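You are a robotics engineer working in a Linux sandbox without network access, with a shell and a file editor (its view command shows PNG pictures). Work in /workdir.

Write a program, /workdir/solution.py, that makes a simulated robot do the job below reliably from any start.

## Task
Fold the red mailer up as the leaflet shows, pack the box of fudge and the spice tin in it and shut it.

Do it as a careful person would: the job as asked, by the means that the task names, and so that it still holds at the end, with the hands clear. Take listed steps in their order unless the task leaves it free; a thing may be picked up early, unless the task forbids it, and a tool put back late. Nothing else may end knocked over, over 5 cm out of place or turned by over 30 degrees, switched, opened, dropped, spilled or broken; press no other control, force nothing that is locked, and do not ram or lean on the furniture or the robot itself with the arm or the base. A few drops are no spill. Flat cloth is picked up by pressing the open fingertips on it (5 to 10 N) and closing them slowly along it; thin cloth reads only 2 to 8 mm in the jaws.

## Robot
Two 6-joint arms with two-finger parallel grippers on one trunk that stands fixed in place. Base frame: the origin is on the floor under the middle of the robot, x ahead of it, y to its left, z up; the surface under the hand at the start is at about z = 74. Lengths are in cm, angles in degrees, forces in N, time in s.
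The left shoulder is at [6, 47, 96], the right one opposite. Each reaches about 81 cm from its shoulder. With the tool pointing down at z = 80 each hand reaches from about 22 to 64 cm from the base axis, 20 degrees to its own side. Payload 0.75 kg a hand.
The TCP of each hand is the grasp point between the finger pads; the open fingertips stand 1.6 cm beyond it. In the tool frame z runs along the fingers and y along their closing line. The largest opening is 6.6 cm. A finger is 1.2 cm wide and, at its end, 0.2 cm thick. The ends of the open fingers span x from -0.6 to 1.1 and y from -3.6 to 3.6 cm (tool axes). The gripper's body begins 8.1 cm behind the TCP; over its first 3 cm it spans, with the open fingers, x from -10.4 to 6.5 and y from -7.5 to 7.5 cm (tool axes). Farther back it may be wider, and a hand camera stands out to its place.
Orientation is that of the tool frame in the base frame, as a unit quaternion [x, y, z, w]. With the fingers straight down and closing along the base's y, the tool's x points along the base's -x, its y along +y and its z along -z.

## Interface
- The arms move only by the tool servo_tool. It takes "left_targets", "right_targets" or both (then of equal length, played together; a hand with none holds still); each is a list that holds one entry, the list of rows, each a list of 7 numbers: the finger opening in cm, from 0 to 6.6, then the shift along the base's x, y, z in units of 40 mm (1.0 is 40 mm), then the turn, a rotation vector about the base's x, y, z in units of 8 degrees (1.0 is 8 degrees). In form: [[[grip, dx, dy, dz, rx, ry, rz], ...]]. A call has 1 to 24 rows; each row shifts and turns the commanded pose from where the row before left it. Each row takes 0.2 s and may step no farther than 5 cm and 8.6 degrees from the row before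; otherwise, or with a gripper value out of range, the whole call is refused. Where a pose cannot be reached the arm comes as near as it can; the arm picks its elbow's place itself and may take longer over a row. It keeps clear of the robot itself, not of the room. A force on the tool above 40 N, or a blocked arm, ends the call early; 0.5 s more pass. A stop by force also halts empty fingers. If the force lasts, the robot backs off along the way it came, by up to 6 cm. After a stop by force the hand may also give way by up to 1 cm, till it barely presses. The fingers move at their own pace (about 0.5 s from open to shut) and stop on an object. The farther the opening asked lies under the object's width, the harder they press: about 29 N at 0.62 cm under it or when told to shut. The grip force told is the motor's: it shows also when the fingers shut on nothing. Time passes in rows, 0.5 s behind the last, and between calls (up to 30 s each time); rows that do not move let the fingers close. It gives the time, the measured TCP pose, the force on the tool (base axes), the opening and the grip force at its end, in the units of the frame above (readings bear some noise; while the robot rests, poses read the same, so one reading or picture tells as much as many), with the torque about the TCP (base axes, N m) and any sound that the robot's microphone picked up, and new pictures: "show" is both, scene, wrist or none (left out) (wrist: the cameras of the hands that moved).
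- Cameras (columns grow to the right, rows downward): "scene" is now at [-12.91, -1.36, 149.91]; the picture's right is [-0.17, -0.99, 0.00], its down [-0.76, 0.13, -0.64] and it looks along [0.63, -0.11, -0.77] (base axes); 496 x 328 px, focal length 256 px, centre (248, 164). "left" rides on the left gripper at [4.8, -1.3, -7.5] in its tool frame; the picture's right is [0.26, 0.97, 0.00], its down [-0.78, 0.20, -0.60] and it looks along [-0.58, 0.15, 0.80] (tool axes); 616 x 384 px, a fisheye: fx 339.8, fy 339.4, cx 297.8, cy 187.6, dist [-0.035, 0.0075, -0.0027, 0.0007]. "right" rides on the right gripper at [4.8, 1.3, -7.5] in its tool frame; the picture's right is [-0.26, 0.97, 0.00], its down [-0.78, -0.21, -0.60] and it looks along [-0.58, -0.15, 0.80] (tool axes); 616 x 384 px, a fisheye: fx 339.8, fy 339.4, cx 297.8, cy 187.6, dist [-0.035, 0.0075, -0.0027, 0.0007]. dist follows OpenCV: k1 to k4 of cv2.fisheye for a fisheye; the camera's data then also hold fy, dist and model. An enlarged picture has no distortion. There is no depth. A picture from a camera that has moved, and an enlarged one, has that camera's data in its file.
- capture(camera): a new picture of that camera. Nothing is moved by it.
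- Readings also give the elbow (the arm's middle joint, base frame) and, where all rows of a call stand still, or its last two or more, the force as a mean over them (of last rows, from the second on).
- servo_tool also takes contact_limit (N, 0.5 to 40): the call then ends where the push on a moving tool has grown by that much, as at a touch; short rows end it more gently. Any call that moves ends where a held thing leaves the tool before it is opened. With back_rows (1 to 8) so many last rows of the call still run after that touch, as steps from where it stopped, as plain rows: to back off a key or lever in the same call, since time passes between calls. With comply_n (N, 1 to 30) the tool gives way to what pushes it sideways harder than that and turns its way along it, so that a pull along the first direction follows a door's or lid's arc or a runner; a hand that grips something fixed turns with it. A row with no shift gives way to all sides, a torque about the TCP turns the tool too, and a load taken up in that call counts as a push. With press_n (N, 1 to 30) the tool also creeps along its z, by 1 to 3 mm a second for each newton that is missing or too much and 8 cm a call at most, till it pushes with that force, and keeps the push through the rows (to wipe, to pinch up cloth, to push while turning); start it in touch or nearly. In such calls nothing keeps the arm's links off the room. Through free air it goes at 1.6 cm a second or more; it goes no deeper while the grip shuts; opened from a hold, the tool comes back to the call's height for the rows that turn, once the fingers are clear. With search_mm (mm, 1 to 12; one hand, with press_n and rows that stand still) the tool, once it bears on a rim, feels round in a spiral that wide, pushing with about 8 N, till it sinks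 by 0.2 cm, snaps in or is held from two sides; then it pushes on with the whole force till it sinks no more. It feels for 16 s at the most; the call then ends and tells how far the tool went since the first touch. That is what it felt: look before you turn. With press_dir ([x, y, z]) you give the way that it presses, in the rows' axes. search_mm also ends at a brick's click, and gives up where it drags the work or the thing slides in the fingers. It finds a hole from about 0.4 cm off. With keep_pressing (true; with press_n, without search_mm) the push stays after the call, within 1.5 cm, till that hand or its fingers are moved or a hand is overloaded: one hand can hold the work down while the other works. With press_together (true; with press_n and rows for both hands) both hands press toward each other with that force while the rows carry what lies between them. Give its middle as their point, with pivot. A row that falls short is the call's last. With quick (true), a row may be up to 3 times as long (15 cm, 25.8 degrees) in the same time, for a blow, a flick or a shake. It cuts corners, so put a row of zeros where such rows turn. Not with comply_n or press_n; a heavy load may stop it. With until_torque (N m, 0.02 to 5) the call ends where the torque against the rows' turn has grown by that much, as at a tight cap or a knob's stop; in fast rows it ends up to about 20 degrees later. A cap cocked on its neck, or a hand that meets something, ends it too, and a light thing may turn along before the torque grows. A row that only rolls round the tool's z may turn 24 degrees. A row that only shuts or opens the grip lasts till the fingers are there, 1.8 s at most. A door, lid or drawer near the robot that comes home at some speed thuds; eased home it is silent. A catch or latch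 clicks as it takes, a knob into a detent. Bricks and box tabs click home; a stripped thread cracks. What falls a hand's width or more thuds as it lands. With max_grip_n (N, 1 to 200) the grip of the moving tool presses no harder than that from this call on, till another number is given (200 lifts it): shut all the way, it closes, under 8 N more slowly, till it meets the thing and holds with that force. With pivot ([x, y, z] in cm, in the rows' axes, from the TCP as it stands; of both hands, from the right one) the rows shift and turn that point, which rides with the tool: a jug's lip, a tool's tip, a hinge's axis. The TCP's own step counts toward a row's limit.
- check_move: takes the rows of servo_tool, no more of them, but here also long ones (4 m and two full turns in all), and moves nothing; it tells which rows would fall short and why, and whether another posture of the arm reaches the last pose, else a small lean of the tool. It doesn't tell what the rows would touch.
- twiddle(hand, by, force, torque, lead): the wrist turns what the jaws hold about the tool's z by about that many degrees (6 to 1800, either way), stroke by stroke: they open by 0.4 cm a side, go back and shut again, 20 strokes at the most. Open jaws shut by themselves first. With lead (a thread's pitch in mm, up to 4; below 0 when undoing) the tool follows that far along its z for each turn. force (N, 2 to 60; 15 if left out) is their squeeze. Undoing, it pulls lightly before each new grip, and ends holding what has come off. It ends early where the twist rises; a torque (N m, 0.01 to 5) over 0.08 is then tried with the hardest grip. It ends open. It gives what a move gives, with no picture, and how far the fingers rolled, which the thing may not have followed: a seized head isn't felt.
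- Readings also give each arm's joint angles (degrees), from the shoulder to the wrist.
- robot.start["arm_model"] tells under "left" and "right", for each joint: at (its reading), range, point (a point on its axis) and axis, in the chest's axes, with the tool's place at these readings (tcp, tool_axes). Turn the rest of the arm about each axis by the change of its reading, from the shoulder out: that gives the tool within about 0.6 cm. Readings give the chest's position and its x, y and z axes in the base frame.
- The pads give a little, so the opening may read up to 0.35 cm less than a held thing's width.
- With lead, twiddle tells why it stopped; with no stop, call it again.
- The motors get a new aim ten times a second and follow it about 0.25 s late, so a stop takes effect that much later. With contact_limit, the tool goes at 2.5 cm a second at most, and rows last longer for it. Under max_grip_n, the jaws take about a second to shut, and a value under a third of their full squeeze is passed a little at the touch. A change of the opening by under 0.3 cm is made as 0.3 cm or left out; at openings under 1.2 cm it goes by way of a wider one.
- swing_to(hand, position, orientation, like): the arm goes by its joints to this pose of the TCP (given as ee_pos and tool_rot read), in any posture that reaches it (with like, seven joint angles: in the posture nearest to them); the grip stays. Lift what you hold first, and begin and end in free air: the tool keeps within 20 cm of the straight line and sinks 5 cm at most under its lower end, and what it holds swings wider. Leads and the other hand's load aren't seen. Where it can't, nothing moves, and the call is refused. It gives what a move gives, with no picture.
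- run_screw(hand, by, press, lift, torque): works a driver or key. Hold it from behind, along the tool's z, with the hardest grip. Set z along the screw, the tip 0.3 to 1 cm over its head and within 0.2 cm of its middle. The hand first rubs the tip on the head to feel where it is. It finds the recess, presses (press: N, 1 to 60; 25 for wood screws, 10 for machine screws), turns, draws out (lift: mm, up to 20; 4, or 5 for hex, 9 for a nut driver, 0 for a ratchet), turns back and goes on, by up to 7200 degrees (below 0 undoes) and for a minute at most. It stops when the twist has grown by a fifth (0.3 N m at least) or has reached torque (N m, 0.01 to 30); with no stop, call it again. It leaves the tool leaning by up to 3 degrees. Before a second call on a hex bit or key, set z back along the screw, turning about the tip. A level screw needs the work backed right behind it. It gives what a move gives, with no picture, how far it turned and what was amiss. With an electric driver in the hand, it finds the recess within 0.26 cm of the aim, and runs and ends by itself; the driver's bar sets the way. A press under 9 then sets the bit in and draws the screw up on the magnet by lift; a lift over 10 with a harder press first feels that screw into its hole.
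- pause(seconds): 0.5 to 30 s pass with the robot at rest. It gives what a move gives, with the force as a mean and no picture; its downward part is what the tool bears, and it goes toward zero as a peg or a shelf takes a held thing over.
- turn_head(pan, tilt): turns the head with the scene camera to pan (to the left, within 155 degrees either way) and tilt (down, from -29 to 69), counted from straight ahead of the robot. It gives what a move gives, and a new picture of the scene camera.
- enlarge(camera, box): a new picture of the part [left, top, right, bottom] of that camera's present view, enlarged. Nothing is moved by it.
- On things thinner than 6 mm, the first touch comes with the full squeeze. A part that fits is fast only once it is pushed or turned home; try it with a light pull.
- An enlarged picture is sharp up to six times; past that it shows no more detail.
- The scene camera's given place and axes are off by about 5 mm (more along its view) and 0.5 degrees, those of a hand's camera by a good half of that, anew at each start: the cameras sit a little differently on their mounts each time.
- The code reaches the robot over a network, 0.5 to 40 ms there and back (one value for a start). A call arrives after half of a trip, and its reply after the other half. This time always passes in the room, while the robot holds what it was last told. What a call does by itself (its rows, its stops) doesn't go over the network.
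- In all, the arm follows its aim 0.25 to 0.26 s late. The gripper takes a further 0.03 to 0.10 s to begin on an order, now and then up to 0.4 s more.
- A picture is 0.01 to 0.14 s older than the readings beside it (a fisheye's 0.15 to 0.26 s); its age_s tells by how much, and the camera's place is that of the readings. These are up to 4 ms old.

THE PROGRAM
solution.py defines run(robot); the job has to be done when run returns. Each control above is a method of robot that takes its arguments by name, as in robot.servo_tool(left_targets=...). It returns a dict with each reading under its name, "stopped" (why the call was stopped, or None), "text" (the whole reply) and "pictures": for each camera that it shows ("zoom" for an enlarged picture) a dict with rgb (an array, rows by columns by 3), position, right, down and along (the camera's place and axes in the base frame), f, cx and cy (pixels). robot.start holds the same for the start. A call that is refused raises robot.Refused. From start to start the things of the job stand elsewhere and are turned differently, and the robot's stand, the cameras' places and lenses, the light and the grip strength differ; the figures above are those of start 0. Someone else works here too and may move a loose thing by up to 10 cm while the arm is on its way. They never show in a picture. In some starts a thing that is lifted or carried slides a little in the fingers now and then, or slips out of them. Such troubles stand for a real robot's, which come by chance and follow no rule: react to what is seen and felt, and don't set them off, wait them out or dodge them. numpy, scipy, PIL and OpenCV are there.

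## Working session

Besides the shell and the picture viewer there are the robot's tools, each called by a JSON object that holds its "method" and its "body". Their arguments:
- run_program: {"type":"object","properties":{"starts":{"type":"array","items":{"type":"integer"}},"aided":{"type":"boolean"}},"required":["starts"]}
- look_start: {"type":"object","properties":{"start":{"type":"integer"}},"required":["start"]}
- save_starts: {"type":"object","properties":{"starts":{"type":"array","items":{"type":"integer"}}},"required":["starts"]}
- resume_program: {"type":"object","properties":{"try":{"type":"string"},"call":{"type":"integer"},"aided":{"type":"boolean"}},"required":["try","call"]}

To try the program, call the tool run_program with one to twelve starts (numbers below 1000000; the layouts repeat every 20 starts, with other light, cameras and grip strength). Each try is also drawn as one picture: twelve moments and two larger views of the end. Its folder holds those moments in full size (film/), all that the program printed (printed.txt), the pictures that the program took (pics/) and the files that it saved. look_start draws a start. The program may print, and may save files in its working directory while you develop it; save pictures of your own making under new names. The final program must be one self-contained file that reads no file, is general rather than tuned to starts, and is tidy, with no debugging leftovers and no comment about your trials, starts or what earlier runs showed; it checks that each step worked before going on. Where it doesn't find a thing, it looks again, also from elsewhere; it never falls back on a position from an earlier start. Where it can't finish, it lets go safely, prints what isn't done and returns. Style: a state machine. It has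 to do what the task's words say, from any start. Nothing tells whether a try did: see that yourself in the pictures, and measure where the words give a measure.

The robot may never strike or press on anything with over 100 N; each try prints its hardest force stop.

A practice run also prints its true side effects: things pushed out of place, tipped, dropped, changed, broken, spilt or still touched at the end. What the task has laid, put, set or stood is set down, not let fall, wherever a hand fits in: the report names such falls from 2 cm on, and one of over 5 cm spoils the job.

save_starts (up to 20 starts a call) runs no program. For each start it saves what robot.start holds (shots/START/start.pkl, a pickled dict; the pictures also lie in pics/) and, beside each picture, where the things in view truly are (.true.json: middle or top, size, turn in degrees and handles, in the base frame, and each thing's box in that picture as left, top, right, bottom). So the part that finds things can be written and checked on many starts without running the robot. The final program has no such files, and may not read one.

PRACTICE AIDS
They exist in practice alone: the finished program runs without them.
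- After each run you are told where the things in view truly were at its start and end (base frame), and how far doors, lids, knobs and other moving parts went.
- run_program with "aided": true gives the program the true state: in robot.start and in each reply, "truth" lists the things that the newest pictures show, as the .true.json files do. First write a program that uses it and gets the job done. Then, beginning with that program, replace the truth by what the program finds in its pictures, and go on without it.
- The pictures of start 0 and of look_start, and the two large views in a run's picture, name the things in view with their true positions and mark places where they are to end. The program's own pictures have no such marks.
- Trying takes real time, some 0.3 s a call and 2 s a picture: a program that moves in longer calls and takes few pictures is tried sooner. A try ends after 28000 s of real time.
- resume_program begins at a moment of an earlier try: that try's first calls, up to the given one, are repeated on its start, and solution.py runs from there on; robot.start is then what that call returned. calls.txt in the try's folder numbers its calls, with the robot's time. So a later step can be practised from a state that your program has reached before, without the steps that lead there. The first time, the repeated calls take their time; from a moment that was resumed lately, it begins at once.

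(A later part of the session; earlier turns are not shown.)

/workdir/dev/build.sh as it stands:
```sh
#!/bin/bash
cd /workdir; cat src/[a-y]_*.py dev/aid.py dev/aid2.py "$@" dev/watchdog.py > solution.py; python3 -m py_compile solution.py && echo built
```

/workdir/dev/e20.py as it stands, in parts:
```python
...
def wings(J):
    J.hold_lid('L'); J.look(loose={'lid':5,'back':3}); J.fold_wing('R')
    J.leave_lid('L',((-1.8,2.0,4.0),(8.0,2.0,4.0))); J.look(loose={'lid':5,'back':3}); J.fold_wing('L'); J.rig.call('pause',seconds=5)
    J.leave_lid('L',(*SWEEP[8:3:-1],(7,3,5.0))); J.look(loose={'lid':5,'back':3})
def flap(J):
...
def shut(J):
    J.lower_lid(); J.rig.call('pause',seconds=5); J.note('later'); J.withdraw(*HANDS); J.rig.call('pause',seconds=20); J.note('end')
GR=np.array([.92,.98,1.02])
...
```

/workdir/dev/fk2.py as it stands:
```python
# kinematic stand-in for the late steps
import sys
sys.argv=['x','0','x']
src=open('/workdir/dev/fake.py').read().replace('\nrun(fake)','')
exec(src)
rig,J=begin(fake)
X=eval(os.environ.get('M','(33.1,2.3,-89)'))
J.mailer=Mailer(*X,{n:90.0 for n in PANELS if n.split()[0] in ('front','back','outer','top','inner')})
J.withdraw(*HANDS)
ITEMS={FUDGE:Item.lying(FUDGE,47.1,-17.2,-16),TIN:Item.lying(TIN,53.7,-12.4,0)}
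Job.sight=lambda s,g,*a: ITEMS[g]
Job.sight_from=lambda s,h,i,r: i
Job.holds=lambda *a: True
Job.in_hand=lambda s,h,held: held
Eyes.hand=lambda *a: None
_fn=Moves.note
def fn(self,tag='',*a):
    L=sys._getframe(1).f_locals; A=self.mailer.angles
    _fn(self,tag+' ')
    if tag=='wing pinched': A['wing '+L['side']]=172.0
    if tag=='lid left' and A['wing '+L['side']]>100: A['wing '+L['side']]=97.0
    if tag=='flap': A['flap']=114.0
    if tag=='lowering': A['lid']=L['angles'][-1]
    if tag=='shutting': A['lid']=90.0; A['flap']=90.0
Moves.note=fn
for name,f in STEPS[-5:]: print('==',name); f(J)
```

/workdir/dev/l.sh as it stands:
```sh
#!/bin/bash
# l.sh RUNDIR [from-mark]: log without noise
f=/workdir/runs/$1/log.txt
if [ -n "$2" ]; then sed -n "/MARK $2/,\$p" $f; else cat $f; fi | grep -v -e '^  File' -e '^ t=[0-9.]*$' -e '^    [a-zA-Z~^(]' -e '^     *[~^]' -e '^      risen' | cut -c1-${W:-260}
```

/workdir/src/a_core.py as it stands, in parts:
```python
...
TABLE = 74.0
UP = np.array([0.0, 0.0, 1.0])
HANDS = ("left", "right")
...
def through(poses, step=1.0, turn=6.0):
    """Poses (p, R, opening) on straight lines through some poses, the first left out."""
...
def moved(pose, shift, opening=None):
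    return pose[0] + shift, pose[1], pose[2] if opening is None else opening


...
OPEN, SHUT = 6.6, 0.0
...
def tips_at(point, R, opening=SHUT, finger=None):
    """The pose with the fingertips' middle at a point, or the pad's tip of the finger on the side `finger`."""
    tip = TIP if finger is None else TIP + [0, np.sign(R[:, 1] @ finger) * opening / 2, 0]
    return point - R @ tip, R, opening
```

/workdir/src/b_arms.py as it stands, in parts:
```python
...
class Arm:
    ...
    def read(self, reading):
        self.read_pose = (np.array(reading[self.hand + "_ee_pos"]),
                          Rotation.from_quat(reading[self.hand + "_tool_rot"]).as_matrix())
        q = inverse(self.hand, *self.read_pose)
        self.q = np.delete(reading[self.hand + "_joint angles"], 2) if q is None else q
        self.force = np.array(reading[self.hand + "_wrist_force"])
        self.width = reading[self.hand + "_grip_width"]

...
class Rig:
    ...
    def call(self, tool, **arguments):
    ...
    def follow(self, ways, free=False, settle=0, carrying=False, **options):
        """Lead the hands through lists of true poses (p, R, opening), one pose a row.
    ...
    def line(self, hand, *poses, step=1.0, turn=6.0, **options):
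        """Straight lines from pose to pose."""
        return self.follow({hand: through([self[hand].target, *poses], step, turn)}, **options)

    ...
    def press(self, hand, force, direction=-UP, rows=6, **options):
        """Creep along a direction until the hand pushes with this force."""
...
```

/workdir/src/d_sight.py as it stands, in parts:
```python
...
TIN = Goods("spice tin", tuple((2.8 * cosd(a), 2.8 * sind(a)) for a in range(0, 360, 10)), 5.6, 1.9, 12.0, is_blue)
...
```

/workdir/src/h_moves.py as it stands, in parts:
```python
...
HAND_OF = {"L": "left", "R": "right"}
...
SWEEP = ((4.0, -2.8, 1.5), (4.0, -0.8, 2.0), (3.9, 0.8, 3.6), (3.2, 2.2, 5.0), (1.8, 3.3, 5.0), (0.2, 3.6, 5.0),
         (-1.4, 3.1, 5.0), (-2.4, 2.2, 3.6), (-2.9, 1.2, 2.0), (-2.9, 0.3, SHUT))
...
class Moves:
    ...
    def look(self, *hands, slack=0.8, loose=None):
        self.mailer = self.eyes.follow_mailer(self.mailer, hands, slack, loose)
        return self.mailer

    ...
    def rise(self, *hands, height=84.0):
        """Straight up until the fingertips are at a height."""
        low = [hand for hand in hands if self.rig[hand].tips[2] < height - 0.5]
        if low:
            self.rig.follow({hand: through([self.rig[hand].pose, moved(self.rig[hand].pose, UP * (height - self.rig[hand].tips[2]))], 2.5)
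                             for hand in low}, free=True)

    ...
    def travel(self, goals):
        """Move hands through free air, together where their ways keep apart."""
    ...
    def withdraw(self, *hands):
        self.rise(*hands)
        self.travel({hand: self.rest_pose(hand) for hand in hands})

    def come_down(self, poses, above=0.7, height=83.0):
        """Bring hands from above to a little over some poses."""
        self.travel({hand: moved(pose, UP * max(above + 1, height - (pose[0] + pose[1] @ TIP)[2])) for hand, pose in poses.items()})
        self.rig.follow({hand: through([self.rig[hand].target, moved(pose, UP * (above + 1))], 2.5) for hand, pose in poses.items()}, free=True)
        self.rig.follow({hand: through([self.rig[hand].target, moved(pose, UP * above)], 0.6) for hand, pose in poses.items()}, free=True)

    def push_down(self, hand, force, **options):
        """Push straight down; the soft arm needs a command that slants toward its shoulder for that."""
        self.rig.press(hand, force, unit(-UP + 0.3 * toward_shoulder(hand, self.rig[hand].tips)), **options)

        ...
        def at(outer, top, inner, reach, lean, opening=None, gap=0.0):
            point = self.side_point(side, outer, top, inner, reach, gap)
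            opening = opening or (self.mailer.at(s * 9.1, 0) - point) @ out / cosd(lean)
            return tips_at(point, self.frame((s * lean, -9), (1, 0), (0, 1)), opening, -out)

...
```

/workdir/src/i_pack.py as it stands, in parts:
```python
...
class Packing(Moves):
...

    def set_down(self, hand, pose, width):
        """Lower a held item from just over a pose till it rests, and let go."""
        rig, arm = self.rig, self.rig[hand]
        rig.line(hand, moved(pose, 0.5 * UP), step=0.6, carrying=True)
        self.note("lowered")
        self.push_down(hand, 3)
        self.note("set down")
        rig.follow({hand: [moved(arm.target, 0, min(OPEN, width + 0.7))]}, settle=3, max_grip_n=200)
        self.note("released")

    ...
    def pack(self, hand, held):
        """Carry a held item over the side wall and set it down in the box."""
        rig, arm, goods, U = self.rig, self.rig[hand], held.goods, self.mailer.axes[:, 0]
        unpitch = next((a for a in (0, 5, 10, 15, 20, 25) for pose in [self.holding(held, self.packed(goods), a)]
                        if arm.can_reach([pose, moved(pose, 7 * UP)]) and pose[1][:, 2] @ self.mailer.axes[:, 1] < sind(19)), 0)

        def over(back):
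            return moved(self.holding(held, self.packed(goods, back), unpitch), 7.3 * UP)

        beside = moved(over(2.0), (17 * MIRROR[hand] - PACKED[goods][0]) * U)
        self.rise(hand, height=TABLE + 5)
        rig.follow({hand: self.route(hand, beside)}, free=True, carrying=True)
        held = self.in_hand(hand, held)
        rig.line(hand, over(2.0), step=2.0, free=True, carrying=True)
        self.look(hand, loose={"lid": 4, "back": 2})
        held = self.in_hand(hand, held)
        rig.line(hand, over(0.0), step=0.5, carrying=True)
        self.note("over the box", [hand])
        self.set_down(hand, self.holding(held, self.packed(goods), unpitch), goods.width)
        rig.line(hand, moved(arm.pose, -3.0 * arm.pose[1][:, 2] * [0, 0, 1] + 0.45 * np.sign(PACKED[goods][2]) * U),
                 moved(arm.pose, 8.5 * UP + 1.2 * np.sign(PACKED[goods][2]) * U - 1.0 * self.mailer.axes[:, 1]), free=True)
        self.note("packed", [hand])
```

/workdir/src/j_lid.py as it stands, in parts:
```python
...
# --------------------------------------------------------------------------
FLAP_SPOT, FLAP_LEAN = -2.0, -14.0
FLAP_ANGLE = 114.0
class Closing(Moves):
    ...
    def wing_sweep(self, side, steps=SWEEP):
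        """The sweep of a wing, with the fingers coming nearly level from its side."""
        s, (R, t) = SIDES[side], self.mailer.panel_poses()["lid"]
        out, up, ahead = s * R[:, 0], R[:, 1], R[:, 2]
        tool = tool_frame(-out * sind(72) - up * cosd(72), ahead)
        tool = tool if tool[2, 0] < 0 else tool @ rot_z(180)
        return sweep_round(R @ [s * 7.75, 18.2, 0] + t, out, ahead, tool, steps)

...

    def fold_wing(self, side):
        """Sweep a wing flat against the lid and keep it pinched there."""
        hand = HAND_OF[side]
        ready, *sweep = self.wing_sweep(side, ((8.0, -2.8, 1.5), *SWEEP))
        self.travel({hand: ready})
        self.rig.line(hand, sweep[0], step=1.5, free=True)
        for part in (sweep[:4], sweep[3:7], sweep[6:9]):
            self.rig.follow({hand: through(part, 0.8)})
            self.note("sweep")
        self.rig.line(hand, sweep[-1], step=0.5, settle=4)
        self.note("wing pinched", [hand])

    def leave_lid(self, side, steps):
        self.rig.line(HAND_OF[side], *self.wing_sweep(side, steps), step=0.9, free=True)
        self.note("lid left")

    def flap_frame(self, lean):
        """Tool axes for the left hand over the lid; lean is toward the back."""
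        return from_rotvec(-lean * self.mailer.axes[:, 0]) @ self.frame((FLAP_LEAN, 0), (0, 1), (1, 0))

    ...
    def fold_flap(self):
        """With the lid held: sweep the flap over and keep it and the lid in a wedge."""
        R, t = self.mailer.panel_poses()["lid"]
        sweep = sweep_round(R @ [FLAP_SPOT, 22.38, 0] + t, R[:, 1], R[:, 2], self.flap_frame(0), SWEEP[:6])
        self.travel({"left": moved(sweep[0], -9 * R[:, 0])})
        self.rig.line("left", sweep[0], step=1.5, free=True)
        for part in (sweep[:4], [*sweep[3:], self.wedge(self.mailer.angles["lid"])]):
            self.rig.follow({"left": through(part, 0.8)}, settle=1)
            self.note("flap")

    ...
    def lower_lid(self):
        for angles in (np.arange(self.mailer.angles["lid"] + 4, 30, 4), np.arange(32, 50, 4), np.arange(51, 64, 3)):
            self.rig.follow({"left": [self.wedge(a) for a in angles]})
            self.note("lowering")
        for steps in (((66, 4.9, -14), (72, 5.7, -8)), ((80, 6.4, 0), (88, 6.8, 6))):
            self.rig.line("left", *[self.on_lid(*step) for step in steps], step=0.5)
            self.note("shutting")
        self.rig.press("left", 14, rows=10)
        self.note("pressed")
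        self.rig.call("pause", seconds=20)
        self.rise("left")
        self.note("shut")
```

```bash
cd /workdir; python3 - <<'E'
p='src/j_lid.py'; s=open(p).read()
s=s.replace('FLAP_SPOT, FLAP_LEAN = -2.0, -14.0','''FLAP_SWEEP = ((4.8, -2.8, 1.5), (4.8, -0.8, 2.0), (4.8, 1.4, 4.0), (4.5, 3.3, 6.0), (3.4, 4.7, OPEN), (1.8, 5.1, OPEN), (0.0, 4.8, 6.2))
FLAP_SPOT, FLAP_LEAN = 0.5, -18.0''')
s=s.replace('self.flap_frame(0), SWEEP[:6])','self.flap_frame(0), FLAP_SWEEP)')
s=s.replace('''for part in (sweep[:4], [*sweep[3:], self.wedge''','''for part in (sweep[:4], sweep[3:5], sweep[4:], [sweep[-1], self.wedge''')
open(p,'w').write(s)
E
dev/build.sh dev/e20.py;  M='(32.7,2,-93)' python3 dev/fk2.py 2>&1 | cut -c1-140 | tail -16
```

```text
built
flap  t 162.8 calls 67 gap 8.0 plat 9 (50 31 64 13 72 135) (38 32 112 114 52 -146) {'l:flap': -0.4}
flap  t 164.1 calls 68 gap 7.6 plat 9 (51 29 69 13 69 135) (38 32 112 114 52 -146) 
flap  t 166.2 calls 69 gap 5.1 plat 9 (52 30 74 13 63 134) (38 32 112 114 52 -146) 
flap  t 167.5 calls 70 gap 4.0 plat 9 (52 31 75 14 61 133) (38 32 112 114 52 -146) {'l:lid': -0.0, 'l:flap': -0.1}
lid left  t 171.0 calls 71 gap 4.0 plat 9 (52 31 75 14 61 133) (25 26 126 106 61 -152) {'r:lid': -0.4, 'r:flap': 0.1, 'r:wing R': -0.4}
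wall top held  t 180.1 calls 76 gap 4.3 plat 5.2 (52 31 75 14 61 133) (53 25 110 30 28 -149) {'r:outer R': -0.0, 'r:top R': -0.2, 'r:inner R
== shut
lowering  t 182.2 calls 77 gap 4.0 plat 5.2 (60 24 94 -2 40 146) (53 25 110 30 28 -149) {'l:lid': -0.7, 'l:flap': -0.7}
lowering  t 183.9 calls 78 gap 2.9 plat 5.2 (62 25 98 -5 34 151) (53 25 110 30 28 -149) {'l:lid': -0.9, 'l:flap': -0.9}
lowering  t 185.6 calls 79 gap 2.0 plat 5.0 (62 27 99 -6 31 151) (53 25 110 30 28 -149) {'l:lid': -0.5, 'l:flap': -0.2}
shutting  t 187.1 calls 80 gap 2.0 plat 4.6 (61 28 98 5 35 143) (53 25 110 30 28 -149) {'l:lid': -0.3, 'l:flap': -0.0}
shutting  t 188.6 calls 81 gap 2.0 plat 5.2 (57 31 93 21 46 132) (53 25 110 30 28 -149) {'l:lid': 0.0}
pressed  t 191.1 calls 82 gap 2.1 plat 5.2 (57 32 93 21 46 132) (53 25 110 30 28 -149) {'l:lid': -0.3}
shut  t 212.2 calls 84 gap 2.0 plat 5.2 (57 29 91 20 50 134) (53 25 110 30 28 -149) {'l:lid': -0.3}
later  t 217.2 calls 85 gap 9 plat 9 (57 29 91 20 50 134) (53 25 110 30 28 -149) 
end  t 247.5 calls 89 gap 2.0 plat 5.2 (31 -9 121 -0 67 121) (45 3 108 0 69 135) {'r:lid': 0.1, 'r:front ear R': 0.4, 'r:outer R': -0.0, 'r:
```

{"method": "resume_program", "body": {"try": "041_start58", "call": 593, "aided": true}}

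```text
start 58: the program ran to its end; ended at 868 s after 46 calls; force stops 0; side effects: none; picture: runs/043_start58/film.png
truly, at the start (base frame, cm): red mailer middle [34.2, 13.7, 74.1], turned -103.0 degrees; box of fudge middle [38.4, -12.9, 74.9], turned -23.0 degrees; red mailer inside top [34.6, 13.6, 74.3], turned -103.0 degrees; spice tin middle [53.7, -12.4, 74.9], turned 63.0 degrees; red mailer front wall middle [25.9, 15.6, 74.1], turned to -0.0 degrees (shut 90.0, open 0.0); red mailer back wall middle [42.7, 11.7, 74.1], turned to -0.0 degrees (shut 90.0, open 0.0); red mailer right outer wall middle [31.5, 1.9, 74.1], turned to -0.0 degrees (shut 90.0, open 0.0); red mailer left outer wall middle [37.0, 25.4, 74.1], turned to -0.0 degrees (shut 90.0, open 0.0); red mailer right front ear middle [23.5, 5.0, 74.1], turned to -0.0 degrees (shut 90.0, open 0.0); red mailer left front ear middle [28.5, 26.2, 74.1], turned to -0.0 degrees (shut 90.0, open 0.0); red mailer right back ear middle [40.0, 1.1, 74.1], turned to 0.0 degrees (shut 90.0, open 0.0); red mailer left back ear middle [45.0, 22.3, 74.1], turned to 0.0 degrees (shut 90.0, open 0.0); red mailer right wall top middle [30.6, -1.6, 74.1], turned to 0.0 degrees (shut 90.0, open 0.0); red mailer left wall top middle [37.9, 28.9, 74.1], turned to 0.0 degrees (shut 90.0, open 0.0); red mailer lid middle [50.9, 9.7, 74.1], turned to -0.0 degrees (shut 90.0, open 0.0); red mailer right inner wall middle [29.8, -5.0, 74.1], turned to 0.0 degrees (shut 90.0, open 0.0)
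truly, at the end (base frame, cm): red mailer middle [33.2, 2.1, 74.1], turned -93.0 degrees; red mailer right wall top middle [32.8, -6.4, 80.7], turned to 80.9 degrees (shut 90.0, open 0.0); red mailer right lid wing middle [32.6, -5.0, 79.2], turned to 103.3 degrees (shut 90.0, open 0.0); red mailer right outer wall middle [32.7, -6.7, 77.4], turned to 89.7 degrees (shut 90.0, open 0.0); red mailer right inner wall middle [32.8, -6.0, 77.6], turned to 98.4 degrees (shut 90.0, open 0.0); red mailer right front ear middle [29.7, -6.2, 77.3], turned to 89.9 degrees (shut 90.0, open 0.0); red mailer left wall top middle [33.7, 10.6, 80.7], turned to 86.3 degrees (shut 90.0, open 0.0); red mailer lid middle [33.3, 2.1, 81.5], turned to 79.3 degrees (shut 90.0, open 0.0); red mailer left outer wall middle [33.7, 11.0, 77.4], turned to 89.6 degrees (shut 90.0, open 0.0); red mailer left lid wing middle [33.4, 9.4, 79.2], turned to 101.7 degrees (shut 90.0, open 0.0); red mailer left inner wall middle [33.7, 10.3, 77.5], turned to 93.0 degrees (shut 90.0, open 0.0); red mailer tuck flap middle [28.2, 2.4, 79.5], turned to 98.8 degrees (shut 90.0, open 0.0); red mailer front wall middle [27.8, 2.4, 77.4], turned to 89.5 degrees (shut 90.0, open 0.0); red mailer back wall middle [38.6, 1.8, 77.4], turned to 91.1 degrees (shut 90.0, open 0.0)
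truly, parts that move: red mailer front wall turns from 90 (shut) to 0 (open) degrees: -0 at the start, -0 to 89.5 on the way, 89.5 at the end; red mailer back wall turns from 90 (shut) to 0 (open) degrees: -0 at the start, -0 to 91.2 on the way, 91.1 at the end; red mailer right outer wall turns from 90 (shut) to 0 (open) degrees: -0 at the start, -0 to 90.5 on the way, 89.7 at the end; red mailer left outer wall turns from 90 (shut) to 0 (open) degrees: -0 at the start, -0 to 89.6 on the way, 89.6 at the end; red mailer right front ear turns from 90 (shut) to 0 (open) degrees: -0 at the start, -0 to 91.1 on the way, 89.9 at the end; red mailer left front ear turns from 90 (shut) to 0 (open) degrees: -0 at the start, -0 to -0 on the way, -0 at the end; red mailer right back ear turns from 90 (shut) to 0 (open) degrees: 0 at the start, 0 to 0 on the way, 0 at the end; red mailer left back ear turns from 90 (shut) to 0 (open) degrees: 0 at the start, 0 to 89.5 on the way, 89.5 at the end
```

```bash
cd /workdir; dev/l.sh 043_start58 | sed -e 's/|| dge=([^)]*)//' -e 's/|| tin=([^)]*)//'
```

```text
begin t=764.8 | l (38.14 16.44 12.95) e(0.00 0.00 0.00) F(3 -1 -2) g5.02 | r (37.89 -3.25 13.00) e(0.00 0.00 0.00) F(-0 0 -3) g0.58   || M=(32.7, 2.0, 74.3, -93.0, 1) | back 90.0 | back ear L 
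flap t=777.3 | l (39.02 1.60 21.16) e(0.78 0.32 -0.56) F(9 -6 0) g5.98 | r (37.39 -2.93 13.09) e(-0.48 0.31 0.09) F(-3 0 -1) g0.59   || M=(32.6, 2.2, 74.4, -92.0, 2) | flap 22.3 | front 89.5 | 
flap t=778.6 | l (38.05 1.74 20.66) e(0.92 0.41 -0.01) F(8 -3 1) g6.53 | r (37.18 -2.83 13.07) e(-0.69 0.42 0.07) F(-4 1 -3) g0.61   || M=(32.4, 2.2, 74.4, -91.0, 1) | flap 36.0 | lid 1.9
flap t=780.8 | l (37.05 1.44 17.65) e(0.35 0.10 0.37) F(2 2 5) g6.16 | r (37.61 -3.18 13.01) e(-0.27 0.06 0.02) F(0 -2 -5) g0.59   || M=(32.6, 1.8, 74.3, -92.0, 1) | flap 88.7
flap t=782.1 | l (37.01 1.26 16.24) e(0.35 -0.08 0.44) F(0 2 7) g3.70 | r (37.92 -3.34 13.01) e(0.04 -0.09 0.02) F(-0 -2 -4) g0.58   || M=(32.8, 1.8, 74.4, -93.0, 1) | flap 115.0 | lid -0.1
lid left t=785.7 | l (36.84 1.22 15.98) e(0.20 -0.12 0.18) F(-1 0 3) g3.71 | r (36.78 -12.75 12.95) e(0.00 0.00 0.00) F(2 2 -3) g4.99   || M=(33.1, 1.9, 74.1, -93.0, 0) | flap 113.4 | inner L 
   look () -> 32.94 1.95 -93.1 moved 0.28 -0.11 -0.2 n=[207] {'lid': 4.2, 'back': 87.5} true [33.1, 1.9, 74.1] -93.0
wall top held t=795.5 | l (36.79 1.27 15.78) e(0.15 -0.08 -0.01) F(-1 1 4) g3.71 | r (31.13 -6.21 7.32) e(0.00 0.00 0.00) F(-5 -8 17) g0.51   || M=(33.3, 2.1, 74.1, -94.0, 0) | flap 114.6 | fr
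#### MARK flap t 796.5 call 616
lowering t=798.5 | l (33.16 1.38 13.93) e(0.30 -0.06 0.40) F(3 -3 3) g3.78 | back 91.2 | flap 113.4 | lid 23.9
lowering t=800.8 | l (31.15 1.27 10.68) e(-0.00 -0.26 0.21) F(-1 1 7) g4.51 || M=(33.3, 2.1, 74.1, -93.0, 0) | flap 108.8 | lid 48.7
lowering t=803.0 | l (31.17 1.17 8.34) e(-0.02 -0.35 0.19) F(-1 -0 8) g5.49  || M=(33.3, 2.1, 74.1, -94.0, 0) | lid 64.4
shutting t=804.6 | l (30.30 1.51 8.21) e(0.78 -0.11 0.23) F(2 2 4) g6.59   || M=(33.2, 2.1, 74.1, -93.0, 0) | flap 104.2 | lid 69.2
shutting t=806.1 | l (29.36 1.53 8.27) e(1.21 -0.14 1.04) F(2 7 12) g6.59 | flap 99.6 | lid 78.2
pressed t=808.7 
shut t=830.1 | l (28.46 1.70 8.43) e(0.00 0.00 0.00) F(0 -0 -0) g6.59  | flap 98.8 | lid 79.4 | wing L 107.6
later t=835.6 | l (28.24 1.53 8.61) e(-0.22 -0.17 0.18) F(0 -1 -1) g6.59  | wing L 101.7
end t=866.8 | l (30.79 31.89 19.85) e(-0.06 0.14 0.12) F(2 -1 0) g6.59 | r (31.25 -21.74 20.26) e(0.11 -0.06 0.43) F(0 1 0) g0.51 | front ear R 89.9 | outer R 89.7
#### MARK shut t 867.8 call 639
```

```bash
cd /workdir; python3 - <<'E'
p='src/j_lid.py'; s=open(p).read()
old=s[s.index('    def fold_wing'):s.index('    def leave_lid')]
s=s.replace(old,'''    def fold_wing(self, side, keep):
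        """Sweep a wing over toward the lid; either keep it pinched there or let it come back upright."""
        hand = HAND_OF[side]
        back = (*SWEEP[7:3:-1], (7.0, 3.0, 5.0))
        ready, *sweep = self.wing_sweep(side, ((8.0, -2.8, 1.5), *SWEEP[:-1], SWEEP[-1] if keep else (-2.9, 1.0, 1.2)))
        self.travel({hand: ready})
        self.rig.line(hand, sweep[0], step=1.5, free=True)
        self.rig.follow({hand: through(sweep[:-1], 0.8)})
        self.rig.line(hand, sweep[-1], step=0.5, settle=4)
        self.note("wing pinched")
        if not keep:
            self.leave_lid(side, back)

''')
old=s[s.index('        self.rig.press("left", 14, rows=10)'):]
s=s.replace(old,'''        self.rise("left", height=TABLE + 10.5)
        self.note("tucked")

    def press_lid(self):
        """Press the lid home near its front edge."""
        self.come_down({"left": tips_at(self.mailer.at(0, -3.6, 6.8), self.flap_frame(5))}, above=2.2, height=85.0)
        self.rig.line("left", moved(self.rig["left"].target, -2.0 * UP), step=0.3)
        self.note("on lid")
        self.push_down("left", 6)
        self.push_down("left", 14, rows=10)
        self.rig.call("pause", seconds=15)
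        self.note("pressed")
        self.rise("left")
        self.note("shut")
''')
open(p,'w').write(s)
p='src/i_pack.py'; s=open(p).read()
s=s.replace('''    def set_down(self, hand, pose, width):
        """Lower a held item from just over a pose till it rests, and let go."""
        rig, arm = self.rig, self.rig[hand]
        rig.line(hand, moved(pose, 0.5 * UP), step=0.6, carrying=True)
''','''    def set_down(self, hand, pose, width, shift=0.0):
        """Lower a held item to just over a pose, shift it, lower it till it rests, and let go."""
        rig, arm = self.rig, self.rig[hand]
        rig.line(hand, moved(pose, 0.3 * UP), moved(pose, 0.2 * UP + shift), step=0.6, carrying=True)
''')
s=s.replace("unpitch), goods.width)","unpitch), goods.width, -0.6 * U * (goods is TIN))")
open(p,'w').write(s)
p='dev/e20.py'; s=open(p).read()
s=s.replace("J.fold_wing('R')","J.fold_wing('R',True)")
s=s.replace("""J.fold_wing('L'); J.rig.call('pause',seconds=5)
    J.leave_lid('L',(*SWEEP[8:3:-1],(7,3,5.0))); J.look""","J.fold_wing('L',False); J.look")
s=s.replace("J.lower_lid(); J.rig.call('pause',seconds=5); J.note('later'); J.withdraw(*HANDS);","J.lower_lid(); J.withdraw('right'); J.look(loose={'lid':8}); J.press_lid(); J.withdraw(*HANDS); J.look(loose={'lid':8});")
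open(p,'w').write(s)
E
dev/build.sh dev/e20.py;  M='(32.7,2,-93)' python3 dev/fk2.py 2>&1 | cut -c1-140 | tail -5
```

```text
built
tucked  t 183.5 calls 79 gap 2.0 plat 5.2 (57 28 91 20 51 134) (53 25 110 30 28 -149) {'l:lid': 0.0}
on lid  t 198.8 calls 86 gap 2.1 plat 5.2 (56 32 93 21 46 131) (45 3 108 0 69 135) {'r:lid': 0.1, 'r:front ear R': 0.4, 'r:outer R': -0.0, '
pressed  t 218.0 calls 89 gap 9 plat 5.5 (56 32 94 21 44 130) (45 3 108 0 69 135) {'l:lid': -0.2, 'l:front': 0.6, 'l:flap': 0.3}
shut  t 219.1 calls 90 gap 9 plat 5.5 (56 28 92 19 49 133) (45 3 108 0 69 135) {'l:front': 0.6, 'l:lid': -0.2, 'l:flap': 0.3}
end  t 241.6 calls 92 gap 9 plat 9 (31 -9 121 0 67 121) (45 3 108 -0 69 135) 
```

{"method": "resume_program", "body": {"try": "040_start58", "call": 471, "aided": true}}

```text
start 58: the program ran to its end; ended at 861 s after 165 calls; force stops 0; side effects: none; picture: runs/044_start58/film.png
truly, at the start (base frame, cm): red mailer middle [34.2, 13.7, 74.1], turned -103.0 degrees; box of fudge middle [38.4, -12.9, 74.9], turned -23.0 degrees; red mailer inside top [34.6, 13.6, 74.3], turned -103.0 degrees; spice tin middle [53.7, -12.4, 74.9], turned 63.0 degrees; red mailer front wall middle [25.9, 15.6, 74.1], turned to -0.0 degrees (shut 90.0, open 0.0); red mailer back wall middle [42.7, 11.7, 74.1], turned to -0.0 degrees (shut 90.0, open 0.0); red mailer right outer wall middle [31.5, 1.9, 74.1], turned to -0.0 degrees (shut 90.0, open 0.0); red mailer left outer wall middle [37.0, 25.4, 74.1], turned to -0.0 degrees (shut 90.0, open 0.0); red mailer right front ear middle [23.5, 5.0, 74.1], turned to -0.0 degrees (shut 90.0, open 0.0); red mailer left front ear middle [28.5, 26.2, 74.1], turned to -0.0 degrees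 (shut 90.0, open 0.0); red mailer right back ear middle [40.0, 1.1, 74.1], turned to 0.0 degrees (shut 90.0, open 0.0); red mailer left back ear middle [45.0, 22.3, 74.1], turned to 0.0 degrees (shut 90.0, open 0.0); red mailer right wall top middle [30.6, -1.6, 74.1], turned to 0.0 degrees (shut 90.0, open 0.0); red mailer left wall top middle [37.9, 28.9, 74.1], turned to 0.0 degrees (shut 90.0, open 0.0); red mailer lid middle [50.9, 9.7, 74.1], turned to -0.0 degrees (shut 90.0, open 0.0); red mailer right inner wall middle [29.8, -5.0, 74.1], turned to 0.0 degrees (shut 90.0, open 0.0)
truly, at the end (base frame, cm): red mailer middle [33.4, 2.0, 74.1], turned -92.0 degrees; spice tin middle [33.4, -0.9, 75.2], turned 2.0 degrees; red mailer right wall top middle [33.2, -6.5, 80.7], turned to 80.8 degrees (shut 90.0, open 0.0); red mailer right outer wall middle [33.2, -6.8, 77.4], turned to 89.7 degrees (shut 90.0, open 0.0); red mailer right front ear middle [30.1, -6.4, 77.3], turned to 89.9 degrees (shut 90.0, open 0.0); red mailer right inner wall middle [33.2, -6.1, 77.6], turned to 98.5 degrees (shut 90.0, open 0.0); red mailer right lid wing middle [33.3, -5.1, 78.1], turned to 103.2 degrees (shut 90.0, open 0.0); red mailer right back ear middle [36.1, -6.6, 77.2], turned to 89.9 degrees (shut 90.0, open 0.0); red mailer left wall top middle [33.6, 10.5, 80.7], turned to 86.3 degrees (shut 90.0, open 0.0); red mailer lid middle [33.4, 2.0, 80.4], turned to 91.5 degrees (shut 90.0, open 0.0); red mailer left outer wall middle [33.6, 10.9, 77.4], turned to 89.6 degrees (shut 90.0, open 0.0); red mailer left inner wall middle [33.6, 10.1, 77.5], turned to 93.1 degrees (shut 90.0, open 0.0); red mailer left lid wing middle [33.8, 9.7, 78.0], turned to 89.1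 degrees (shut 90.0, open 0.0); red mailer front wall middle [28.0, 2.2, 77.4], turned to 89.3 degrees (shut 90.0, open 0.0); red mailer tuck flap middle [28.3, 2.1, 77.3], turned to 88.1 degrees (shut 90.0, open 0.0); red mailer back wall middle [38.7, 1.9, 77.4], turned to 91.0 degrees (shut 90.0, open 0.0)
truly, parts that move: red mailer front wall turns from 90 (shut) to 0 (open) degrees: -0 at the start, -0 to 89.5 on the way, 89.3 at the end; red mailer back wall turns from 90 (shut) to 0 (open) degrees: -0 at the start, -0 to 91.2 on the way, 91 at the end; red mailer right outer wall turns from 90 (shut) to 0 (open) degrees: -0 at the start, -0 to 90.5 on the way, 89.7 at the end; red mailer left outer wall turns from 90 (shut) to 0 (open) degrees: -0 at the start, -0 to 89.6 on the way, 89.6 at the end; red mailer right front ear turns from 90 (shut) to 0 (open) degrees: -0 at the start, -0 to 91.1 on the way, 89.9 at the end; red mailer left front ear turns from 90 (shut) to 0 (open) degrees: -0 at the start, -0 to 89.5 on the way, 89.5 at the end; red mailer right back ear turns from 90 (shut) to 0 (open) degrees: 0 at the start, 0 to 91.1 on the way, 89.9 at the end; red mailer left back ear turns from 90 (shut) to 0 (open) degrees: 0 at the start, 0 to 89.5 on the way, 89.5 at the end
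```

```bash
cd /workdir; dev/l.sh 044_start58 | grep -v -e seen -e 'height corr' | sed -e 's/l ([^|]*g2.42 | //'
```

```text
begin t=604.2 | r (30.80 -21.50 19.86) e(0.00 0.00 0.00) F(1 2 -1) g2.37 || dge=(47.1, -17.2, 74.9, -16.0, 0) || tin=(53.7, -12.4, 74.9, 63.0, 0) || M=(32.6, 1.5, 74.1, -90.0, 0) | back 90.1 | front 89
box of fudge (array([ 47.39, -17.16,  74.95]), np.float64(163.87340987393088)) [47.1, -17.2, 74.9]
spice tin (array([ 54.58, -12.57,  74.95]), np.float64(0.005261681556987421)) [53.7, -12.4, 74.9]
plan right 163.87340987393088 13.0
astride item t=613.4 | r (47.43 -16.82 0.72) e(0.00 0.00 0.00) F(-2 -1 1) g6.59
on table t=615.1 | r (47.65 -16.73 0.19) e(0.00 0.00 0.00) F(2 1 15) g6.59
gripped t=619.6 | r (47.46 -16.92 0.21) e(-0.14 -0.16 -0.01) F(2 2 0) g5.10 || dge=(47.1, -17.1, 75.0, -16.0, 0)
   in hand (0.32 0.00 0.95) -> ('(0.51 0.12 0.93)', '(-0.8 1.7 0.3)')
   look ('right',) -> 32.52 1.51 -89.8 moved 0.48 0.06 -0.1 n=[164, 32] [-0.22 -0.53 -0.36 -0.1  -0.02  0.06] {'lid': 0.8, 'back': 88.9} true [32.6, 1.5, 74.1] -90.0
   in hand (0.51 0.12 0.93) -> ('(0.44 0.11 0.86)', '(-0.3 -0.9 -0.8)')
over the box t=635.2 | r (32.72 5.02 8.14) e(-0.16 -0.02 -0.06) F(-2 -5 -1) g5.10 || dge=(32.7, 5.0, 83.2, -179.0, 11) | back ear L 89.5
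lowered t=638.6 | r (32.96 5.19 1.21) e(0.08 0.15 0.10) F(-1 1 -1) g5.10 || dge=(32.9, 5.1, 76.2, -179.0, 11) || M=(32.7, 1.5, 74.1, -90.0, 0) | back ear R 89.5
set down t=640.4 | r (32.93 5.16 0.64) e(0.00 0.00 0.00) F(0 2 8) g5.10 || dge=(32.9, 5.1, 75.7, -180.0, 10)
released t=641.9 | r (33.00 5.16 0.71) e(0.06 -0.00 0.07) F(1 3 4) g5.87 || dge=(32.9, 5.1, 75.2, 180.0, 0) || M=(32.7, 1.5, 74.1, -91.0, 0)
packed t=644.7 | r (31.73 3.88 8.64) e(0.00 0.00 0.00) F(3 5 -1) g5.92 || dge=(32.9, 5.0, 75.2, 180.0, 0) || M=(32.6, 1.5, 74.1, -91.0, 0)
   look () -> 32.60 1.45 -90.6 moved 0.08 -0.06 -0.8 n=[236] {'lid': -0.2, 'back': 89.5} true [32.6, 1.5, 74.1] -91.0
in t=655.5 | r (31.15 -21.62 19.96) e(0.00 0.00 0.00) F(2 2 -0) g5.92
#### MARK fudge t 656.6 call 514
spice tin (array([ 54.57, -12.56,  74.95]), np.float64(0.0041440385956570324)) [53.7, -12.4, 74.9]
plan right 60.00414403859564 13.0
astride item t=664.7 | r (54.05 -12.64 0.69) e(0.00 0.00 0.00) F(-4 -3 1) g6.59
on table t=666.4 | r (54.26 -12.52 0.29) e(0.00 0.00 0.00) F(-2 -2 13) g6.59
gripped t=671.1 | r (54.09 -12.70 0.30) e(-0.09 -0.05 0.01) F(4 4 1) g5.49 || tin=(54.0, -12.7, 75.0, 64.0, 0)
   in hand (0.27 -0.00 0.95) -> ('(0.38 0.14 0.92)', '(0.5 -0.1 0.0)')
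   look ('right',) -> 32.64 1.49 -90.6 moved 0.04 0.04 -0.0 n=[187, 20] [-0.23 -0.3  -0.25 -0.08  0.02  0.  ] {'lid': 0.1, 'back': 89.5} true [32.6, 1.5, 74.1] -91.0
   in hand (0.38 0.14 0.92) -> ('(0.41 0.16 0.91)', '(0.4 0.2 -0.0)')
over the box t=690.3 | r (33.08 -1.97 8.26) e(0.06 0.01 0.05) F(-2 -5 -1) g5.49 || tin=(32.8, -1.8, 82.8, 3.0, 10)
lowered t=694.4 | r (33.11 -1.27 1.35) e(0.09 0.12 0.24) F(-4 -5 10) g5.47 || dge=(32.9, 5.5, 75.2, 179.0, 0) || tin=(32.9, -1.1, 75.9, 3.0, 10) || M=(32.6, 1.7, 74.1, -91.0, 0)
set down t=696.1 || tin=(32.9, -1.0, 75.9, 3.0, 10) || M=(32.7, 1.7, 74.1, -91.0, 0)
released t=697.7 | r (33.12 -1.14 1.44) e(0.01 0.06 0.08) F(-2 -6 4) g6.24 || dge=(32.9, 5.9, 75.2, 179.0, 0) || tin=(32.9, -1.1, 75.2, 4.0, 0) || M=(32.7, 1.8, 74.1, -91.0, 0)
packed t=700.2 | r (32.07 -0.12 9.37) e(0.00 0.00 0.00) F(-0 -1 -2) g6.29
   look () -> 32.65 1.79 -90.7 moved 0.01 0.30 -0.1 n=[251] {'lid': -0.2, 'back': 89.6} true [32.7, 1.8, 74.1] -91.0
in t=711.0 | r (31.13 -21.58 19.95) e(0.00 0.00 0.00) F(2 3 1) g6.29
#### MARK tin t 712.1 call 556
lid held t=724.4 | l (38.23 7.59 12.95) e(0.01 -0.08 0.01) F(-3 2 2) g0.18 | r (31.03 -21.71 19.99) e(-0.11 -0.14 0.04) F(2 1 -0) g6.29 || dge=(33.0, 5.9, 75.2, 178.0, 0) || tin=(32.9, -1.1, 75.2, 3.0, 0)
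   look () -> 32.73 1.79 -91.0 moved 0.08 0.00 -0.3 n=[232] {'lid': -1.1, 'back': 89.7} true [32.7, 1.8, 74.1] -91.0
wing pinched t=740.8 | l (38.37 7.53 12.95) e(0.15 -0.14 0.01) F(-0 2 3) g0.18 | r (38.09 -3.30 12.80) e(0.16 -0.15 -0.13) F(2 -1 1) g0.59 || dge=(33.2, 5.9, 75.3, 178.0, 0) || tin=(33.1, -1.1, 75.3, 3.0, 0) || M=(32.8, 1.8, 74.2, -92.0, 0) | wing R 172.0
lid left t=743.9 | l (38.45 17.29 12.89) e(0.00 0.00 0.00) F(3 -1 -3) g3.98 | r (37.99 -3.22 12.85) e(0.06 -0.07 -0.08) F(1 2 -0) g0.58 || dge=(33.2, 6.0, 75.3, 177.0, 0) || tin=(32.9, -1.0, 75.3, 2.0, 0) || M=(32.8, 1.9, 74.2, -93.0, 0) | front ear R 89.5 | l
   look () -> 32.72 1.92 -92.4 moved -0.01 0.13 -1.4 n=[259] {'lid': -1.1, 'back': 89.7} true [32.8, 1.9, 74.2] -93.0
wing pinched t=752.8 | l (38.26 6.60 12.92) e(0.14 0.06 -0.02) F(4 -0 -2) g1.07 || dge=(33.5, 6.1, 75.3, 175.0, 0) || tin=(33.0, -0.9, 75.3, 0.0, 0) || M=(32.9, 2.0, 74.2, -94.0, 0) | wing L 165.2
lid left t=756.1 | l (38.28 16.38 12.90) e(0.00 0.00 0.00) F(2 -1 -2) g4.99 | r (37.92 -3.25 12.97) e(-0.01 -0.10 0.03) F(0 0 -0) g0.58 | wing L 88.0
   look () -> 32.88 2.06 -94.1 moved 0.16 0.14 -1.7 n=[235] {'lid': 0.4, 'back': 88.6} true [32.9, 2.0, 74.2] -94.0
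#### MARK wings t 757.2 call 581
flap t=769.6 | l (38.98 1.47 21.20) e(0.61 0.30 -0.47) F(8 -6 1) g5.90 | r (37.38 -2.90 13.09) e(-0.53 0.26 0.15) F(-4 2 -2) g0.59 || dge=(33.1, 6.3, 75.4, 177.0, 1) || tin=(32.8, -0.7, 75.4, 2.0, 1) || M=(32.7, 2.2, 74.3, -92.0, 1) | flap 21.5 | lid 1.5
flap t=771.0 | l (38.10 1.57 20.69) e(0.84 0.32 0.09) F(8 -4 2) g6.53 | r (37.25 -2.86 13.08) e(-0.65 0.30 0.14) F(-3 2 -3) g0.61 || dge=(32.9, 6.3, 75.4, 177.0, 1) || tin=(32.7, -0.7, 75.4, 2.0, 1) || M=(32.5, 2.2, 74.3, -92.0, 1) | flap 35.7 | lid 2.2
flap t=773.1 | l (37.05 1.28 17.66) e(0.18 0.02 0.45) F(1 1 6) g6.18 | r (37.69 -3.19 13.02) e(-0.23 -0.04 0.09) F(-0 -0 -3) g0.59 || dge=(33.2, 5.9, 75.3, 177.0, 1) || tin=(32.8, -1.1, 75.4, 2.0, 1) || M=(32.7, 1.7, 74.3, -92.0, 1) | flap 86.9
flap t=774.5 | l (36.92 1.10 16.32) e(0.06 -0.15 0.54) F(2 -0 5) g3.70 | r (37.93 -3.30 13.04) e(0.00 -0.15 0.11) F(-1 -1 -4) g0.58 || dge=(33.4, 5.9, 75.3, 176.0, 1) || tin=(32.9, -1.1, 75.4, 0.0, 1) || M=(32.9, 1.7, 74.3, -93.0, 1) | flap 112.9 | lid 0.4
lid left t=778.0 | l (36.76 1.10 16.12) e(-0.09 -0.16 0.34) F(-1 1 4) g3.71 | r (36.71 -12.89 13.03) e(0.00 0.00 0.00) F(2 2 -2) g5.02 || dge=(33.6, 5.9, 75.2, 177.0, 0) || tin=(33.2, -1.1, 75.2, 2.0, 0) || M=(33.3, 1.8, 74.1, -92.0, 0) | flap 110.1 | lid 3.0 
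   look () -> 33.25 1.73 -91.4 moved 0.37 -0.32 2.7 n=[233] {'lid': 3.2, 'back': 89.2} true [33.3, 1.8, 74.1] -92.0
wall top held t=787.5 | l (36.64 1.10 15.90) e(-0.21 -0.16 0.13) F(-1 1 3) g3.71 | r (31.56 -6.54 7.19) e(0.00 0.00 0.00) F(-4 -8 19) g0.56 || dge=(33.8, 6.1, 75.2, 177.0, 0) || tin=(33.4, -1.0, 75.2, 2.0, 0) || M=(33.4, 1.9, 74.1, -92.0, 0) | back ear R 91.1 
#### MARK flap t 788.6 call 603
lowering t=790.5 | l (33.30 1.19 13.92) e(0.25 -0.03 0.52) F(3 -1 3) g3.78 || M=(33.4, 2.0, 74.1, -92.0, 0) | back 90.9 | flap 112.7 | lid 24.7
lowering t=792.8 | l (31.28 1.07 10.55) e(-0.24 -0.20 0.04) F(-2 1 3) g4.45 || tin=(33.4, -0.9, 75.2, 2.0, 0) | flap 108.6 | lid 50.6
lowering t=794.6 | l (31.52 0.93 8.64) e(-0.00 -0.32 0.48) F(-2 -1 7) g5.41 | flap 111.6 | lid 61.0
shutting t=796.2 | l (30.52 1.23 8.31) e(0.66 -0.07 0.33) F(2 2 2) g6.59 || dge=(33.7, 6.2, 75.2, 177.0, 0) | flap 104.6 | lid 68.1
shutting t=797.7 | l (28.89 1.30 7.59) e(0.46 -0.03 0.36) F(-0 3 3) g6.59 | flap 93.2 | lid 86.3 | wing L 89.0
tucked t=798.9 | l (28.88 1.34 10.11) e(0.00 0.00 0.00) F(-1 -1 -1) g6.59
   look () -> 33.39 1.95 -91.2 moved 0.14 0.22 0.2 n=[183] {'lid': 83.7} true [33.4, 2.0, 74.1] -92.0
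on lid t=814.8 | l (29.90 2.01 7.03) e(0.07 -0.09 0.23) F(0 -0 3) g0.00 | r (30.85 -21.87 19.76) e(-0.02 -0.05 0.07) F(1 1 -0) g0.56 | flap 91.0 | front ear R 89.9 | lid 88.6
pressed t=834.6 | l (29.91 2.02 6.54) e(-0.01 0.00 0.00) F(1 2 12) g0.00 | r (30.85 -21.95 19.93) e(-0.03 -0.14 0.24) F(1 2 0) g0.56 | flap 88.1 | lid 91.5
shut t=835.7 | l (29.57 2.28 9.08) e(0.00 0.00 0.00) F(-0 -1 -2) g0.00
   look () -> 33.34 1.93 -91.4 moved -0.05 -0.02 -0.2 n=[201] {'lid': 108.0} true [33.4, 2.0, 74.1] -92.0
end t=859.9 | l (30.82 32.05 19.91) e(-0.19 0.31 0.01) F(1 -1 -0) g0.00 | r (31.17 -21.33 19.38) e(0.09 0.18 0.03) F(0 -0 0) g0.56 | back ear R 89.9 | outer R 89.7
#### MARK shut t 860.9 call 636
```

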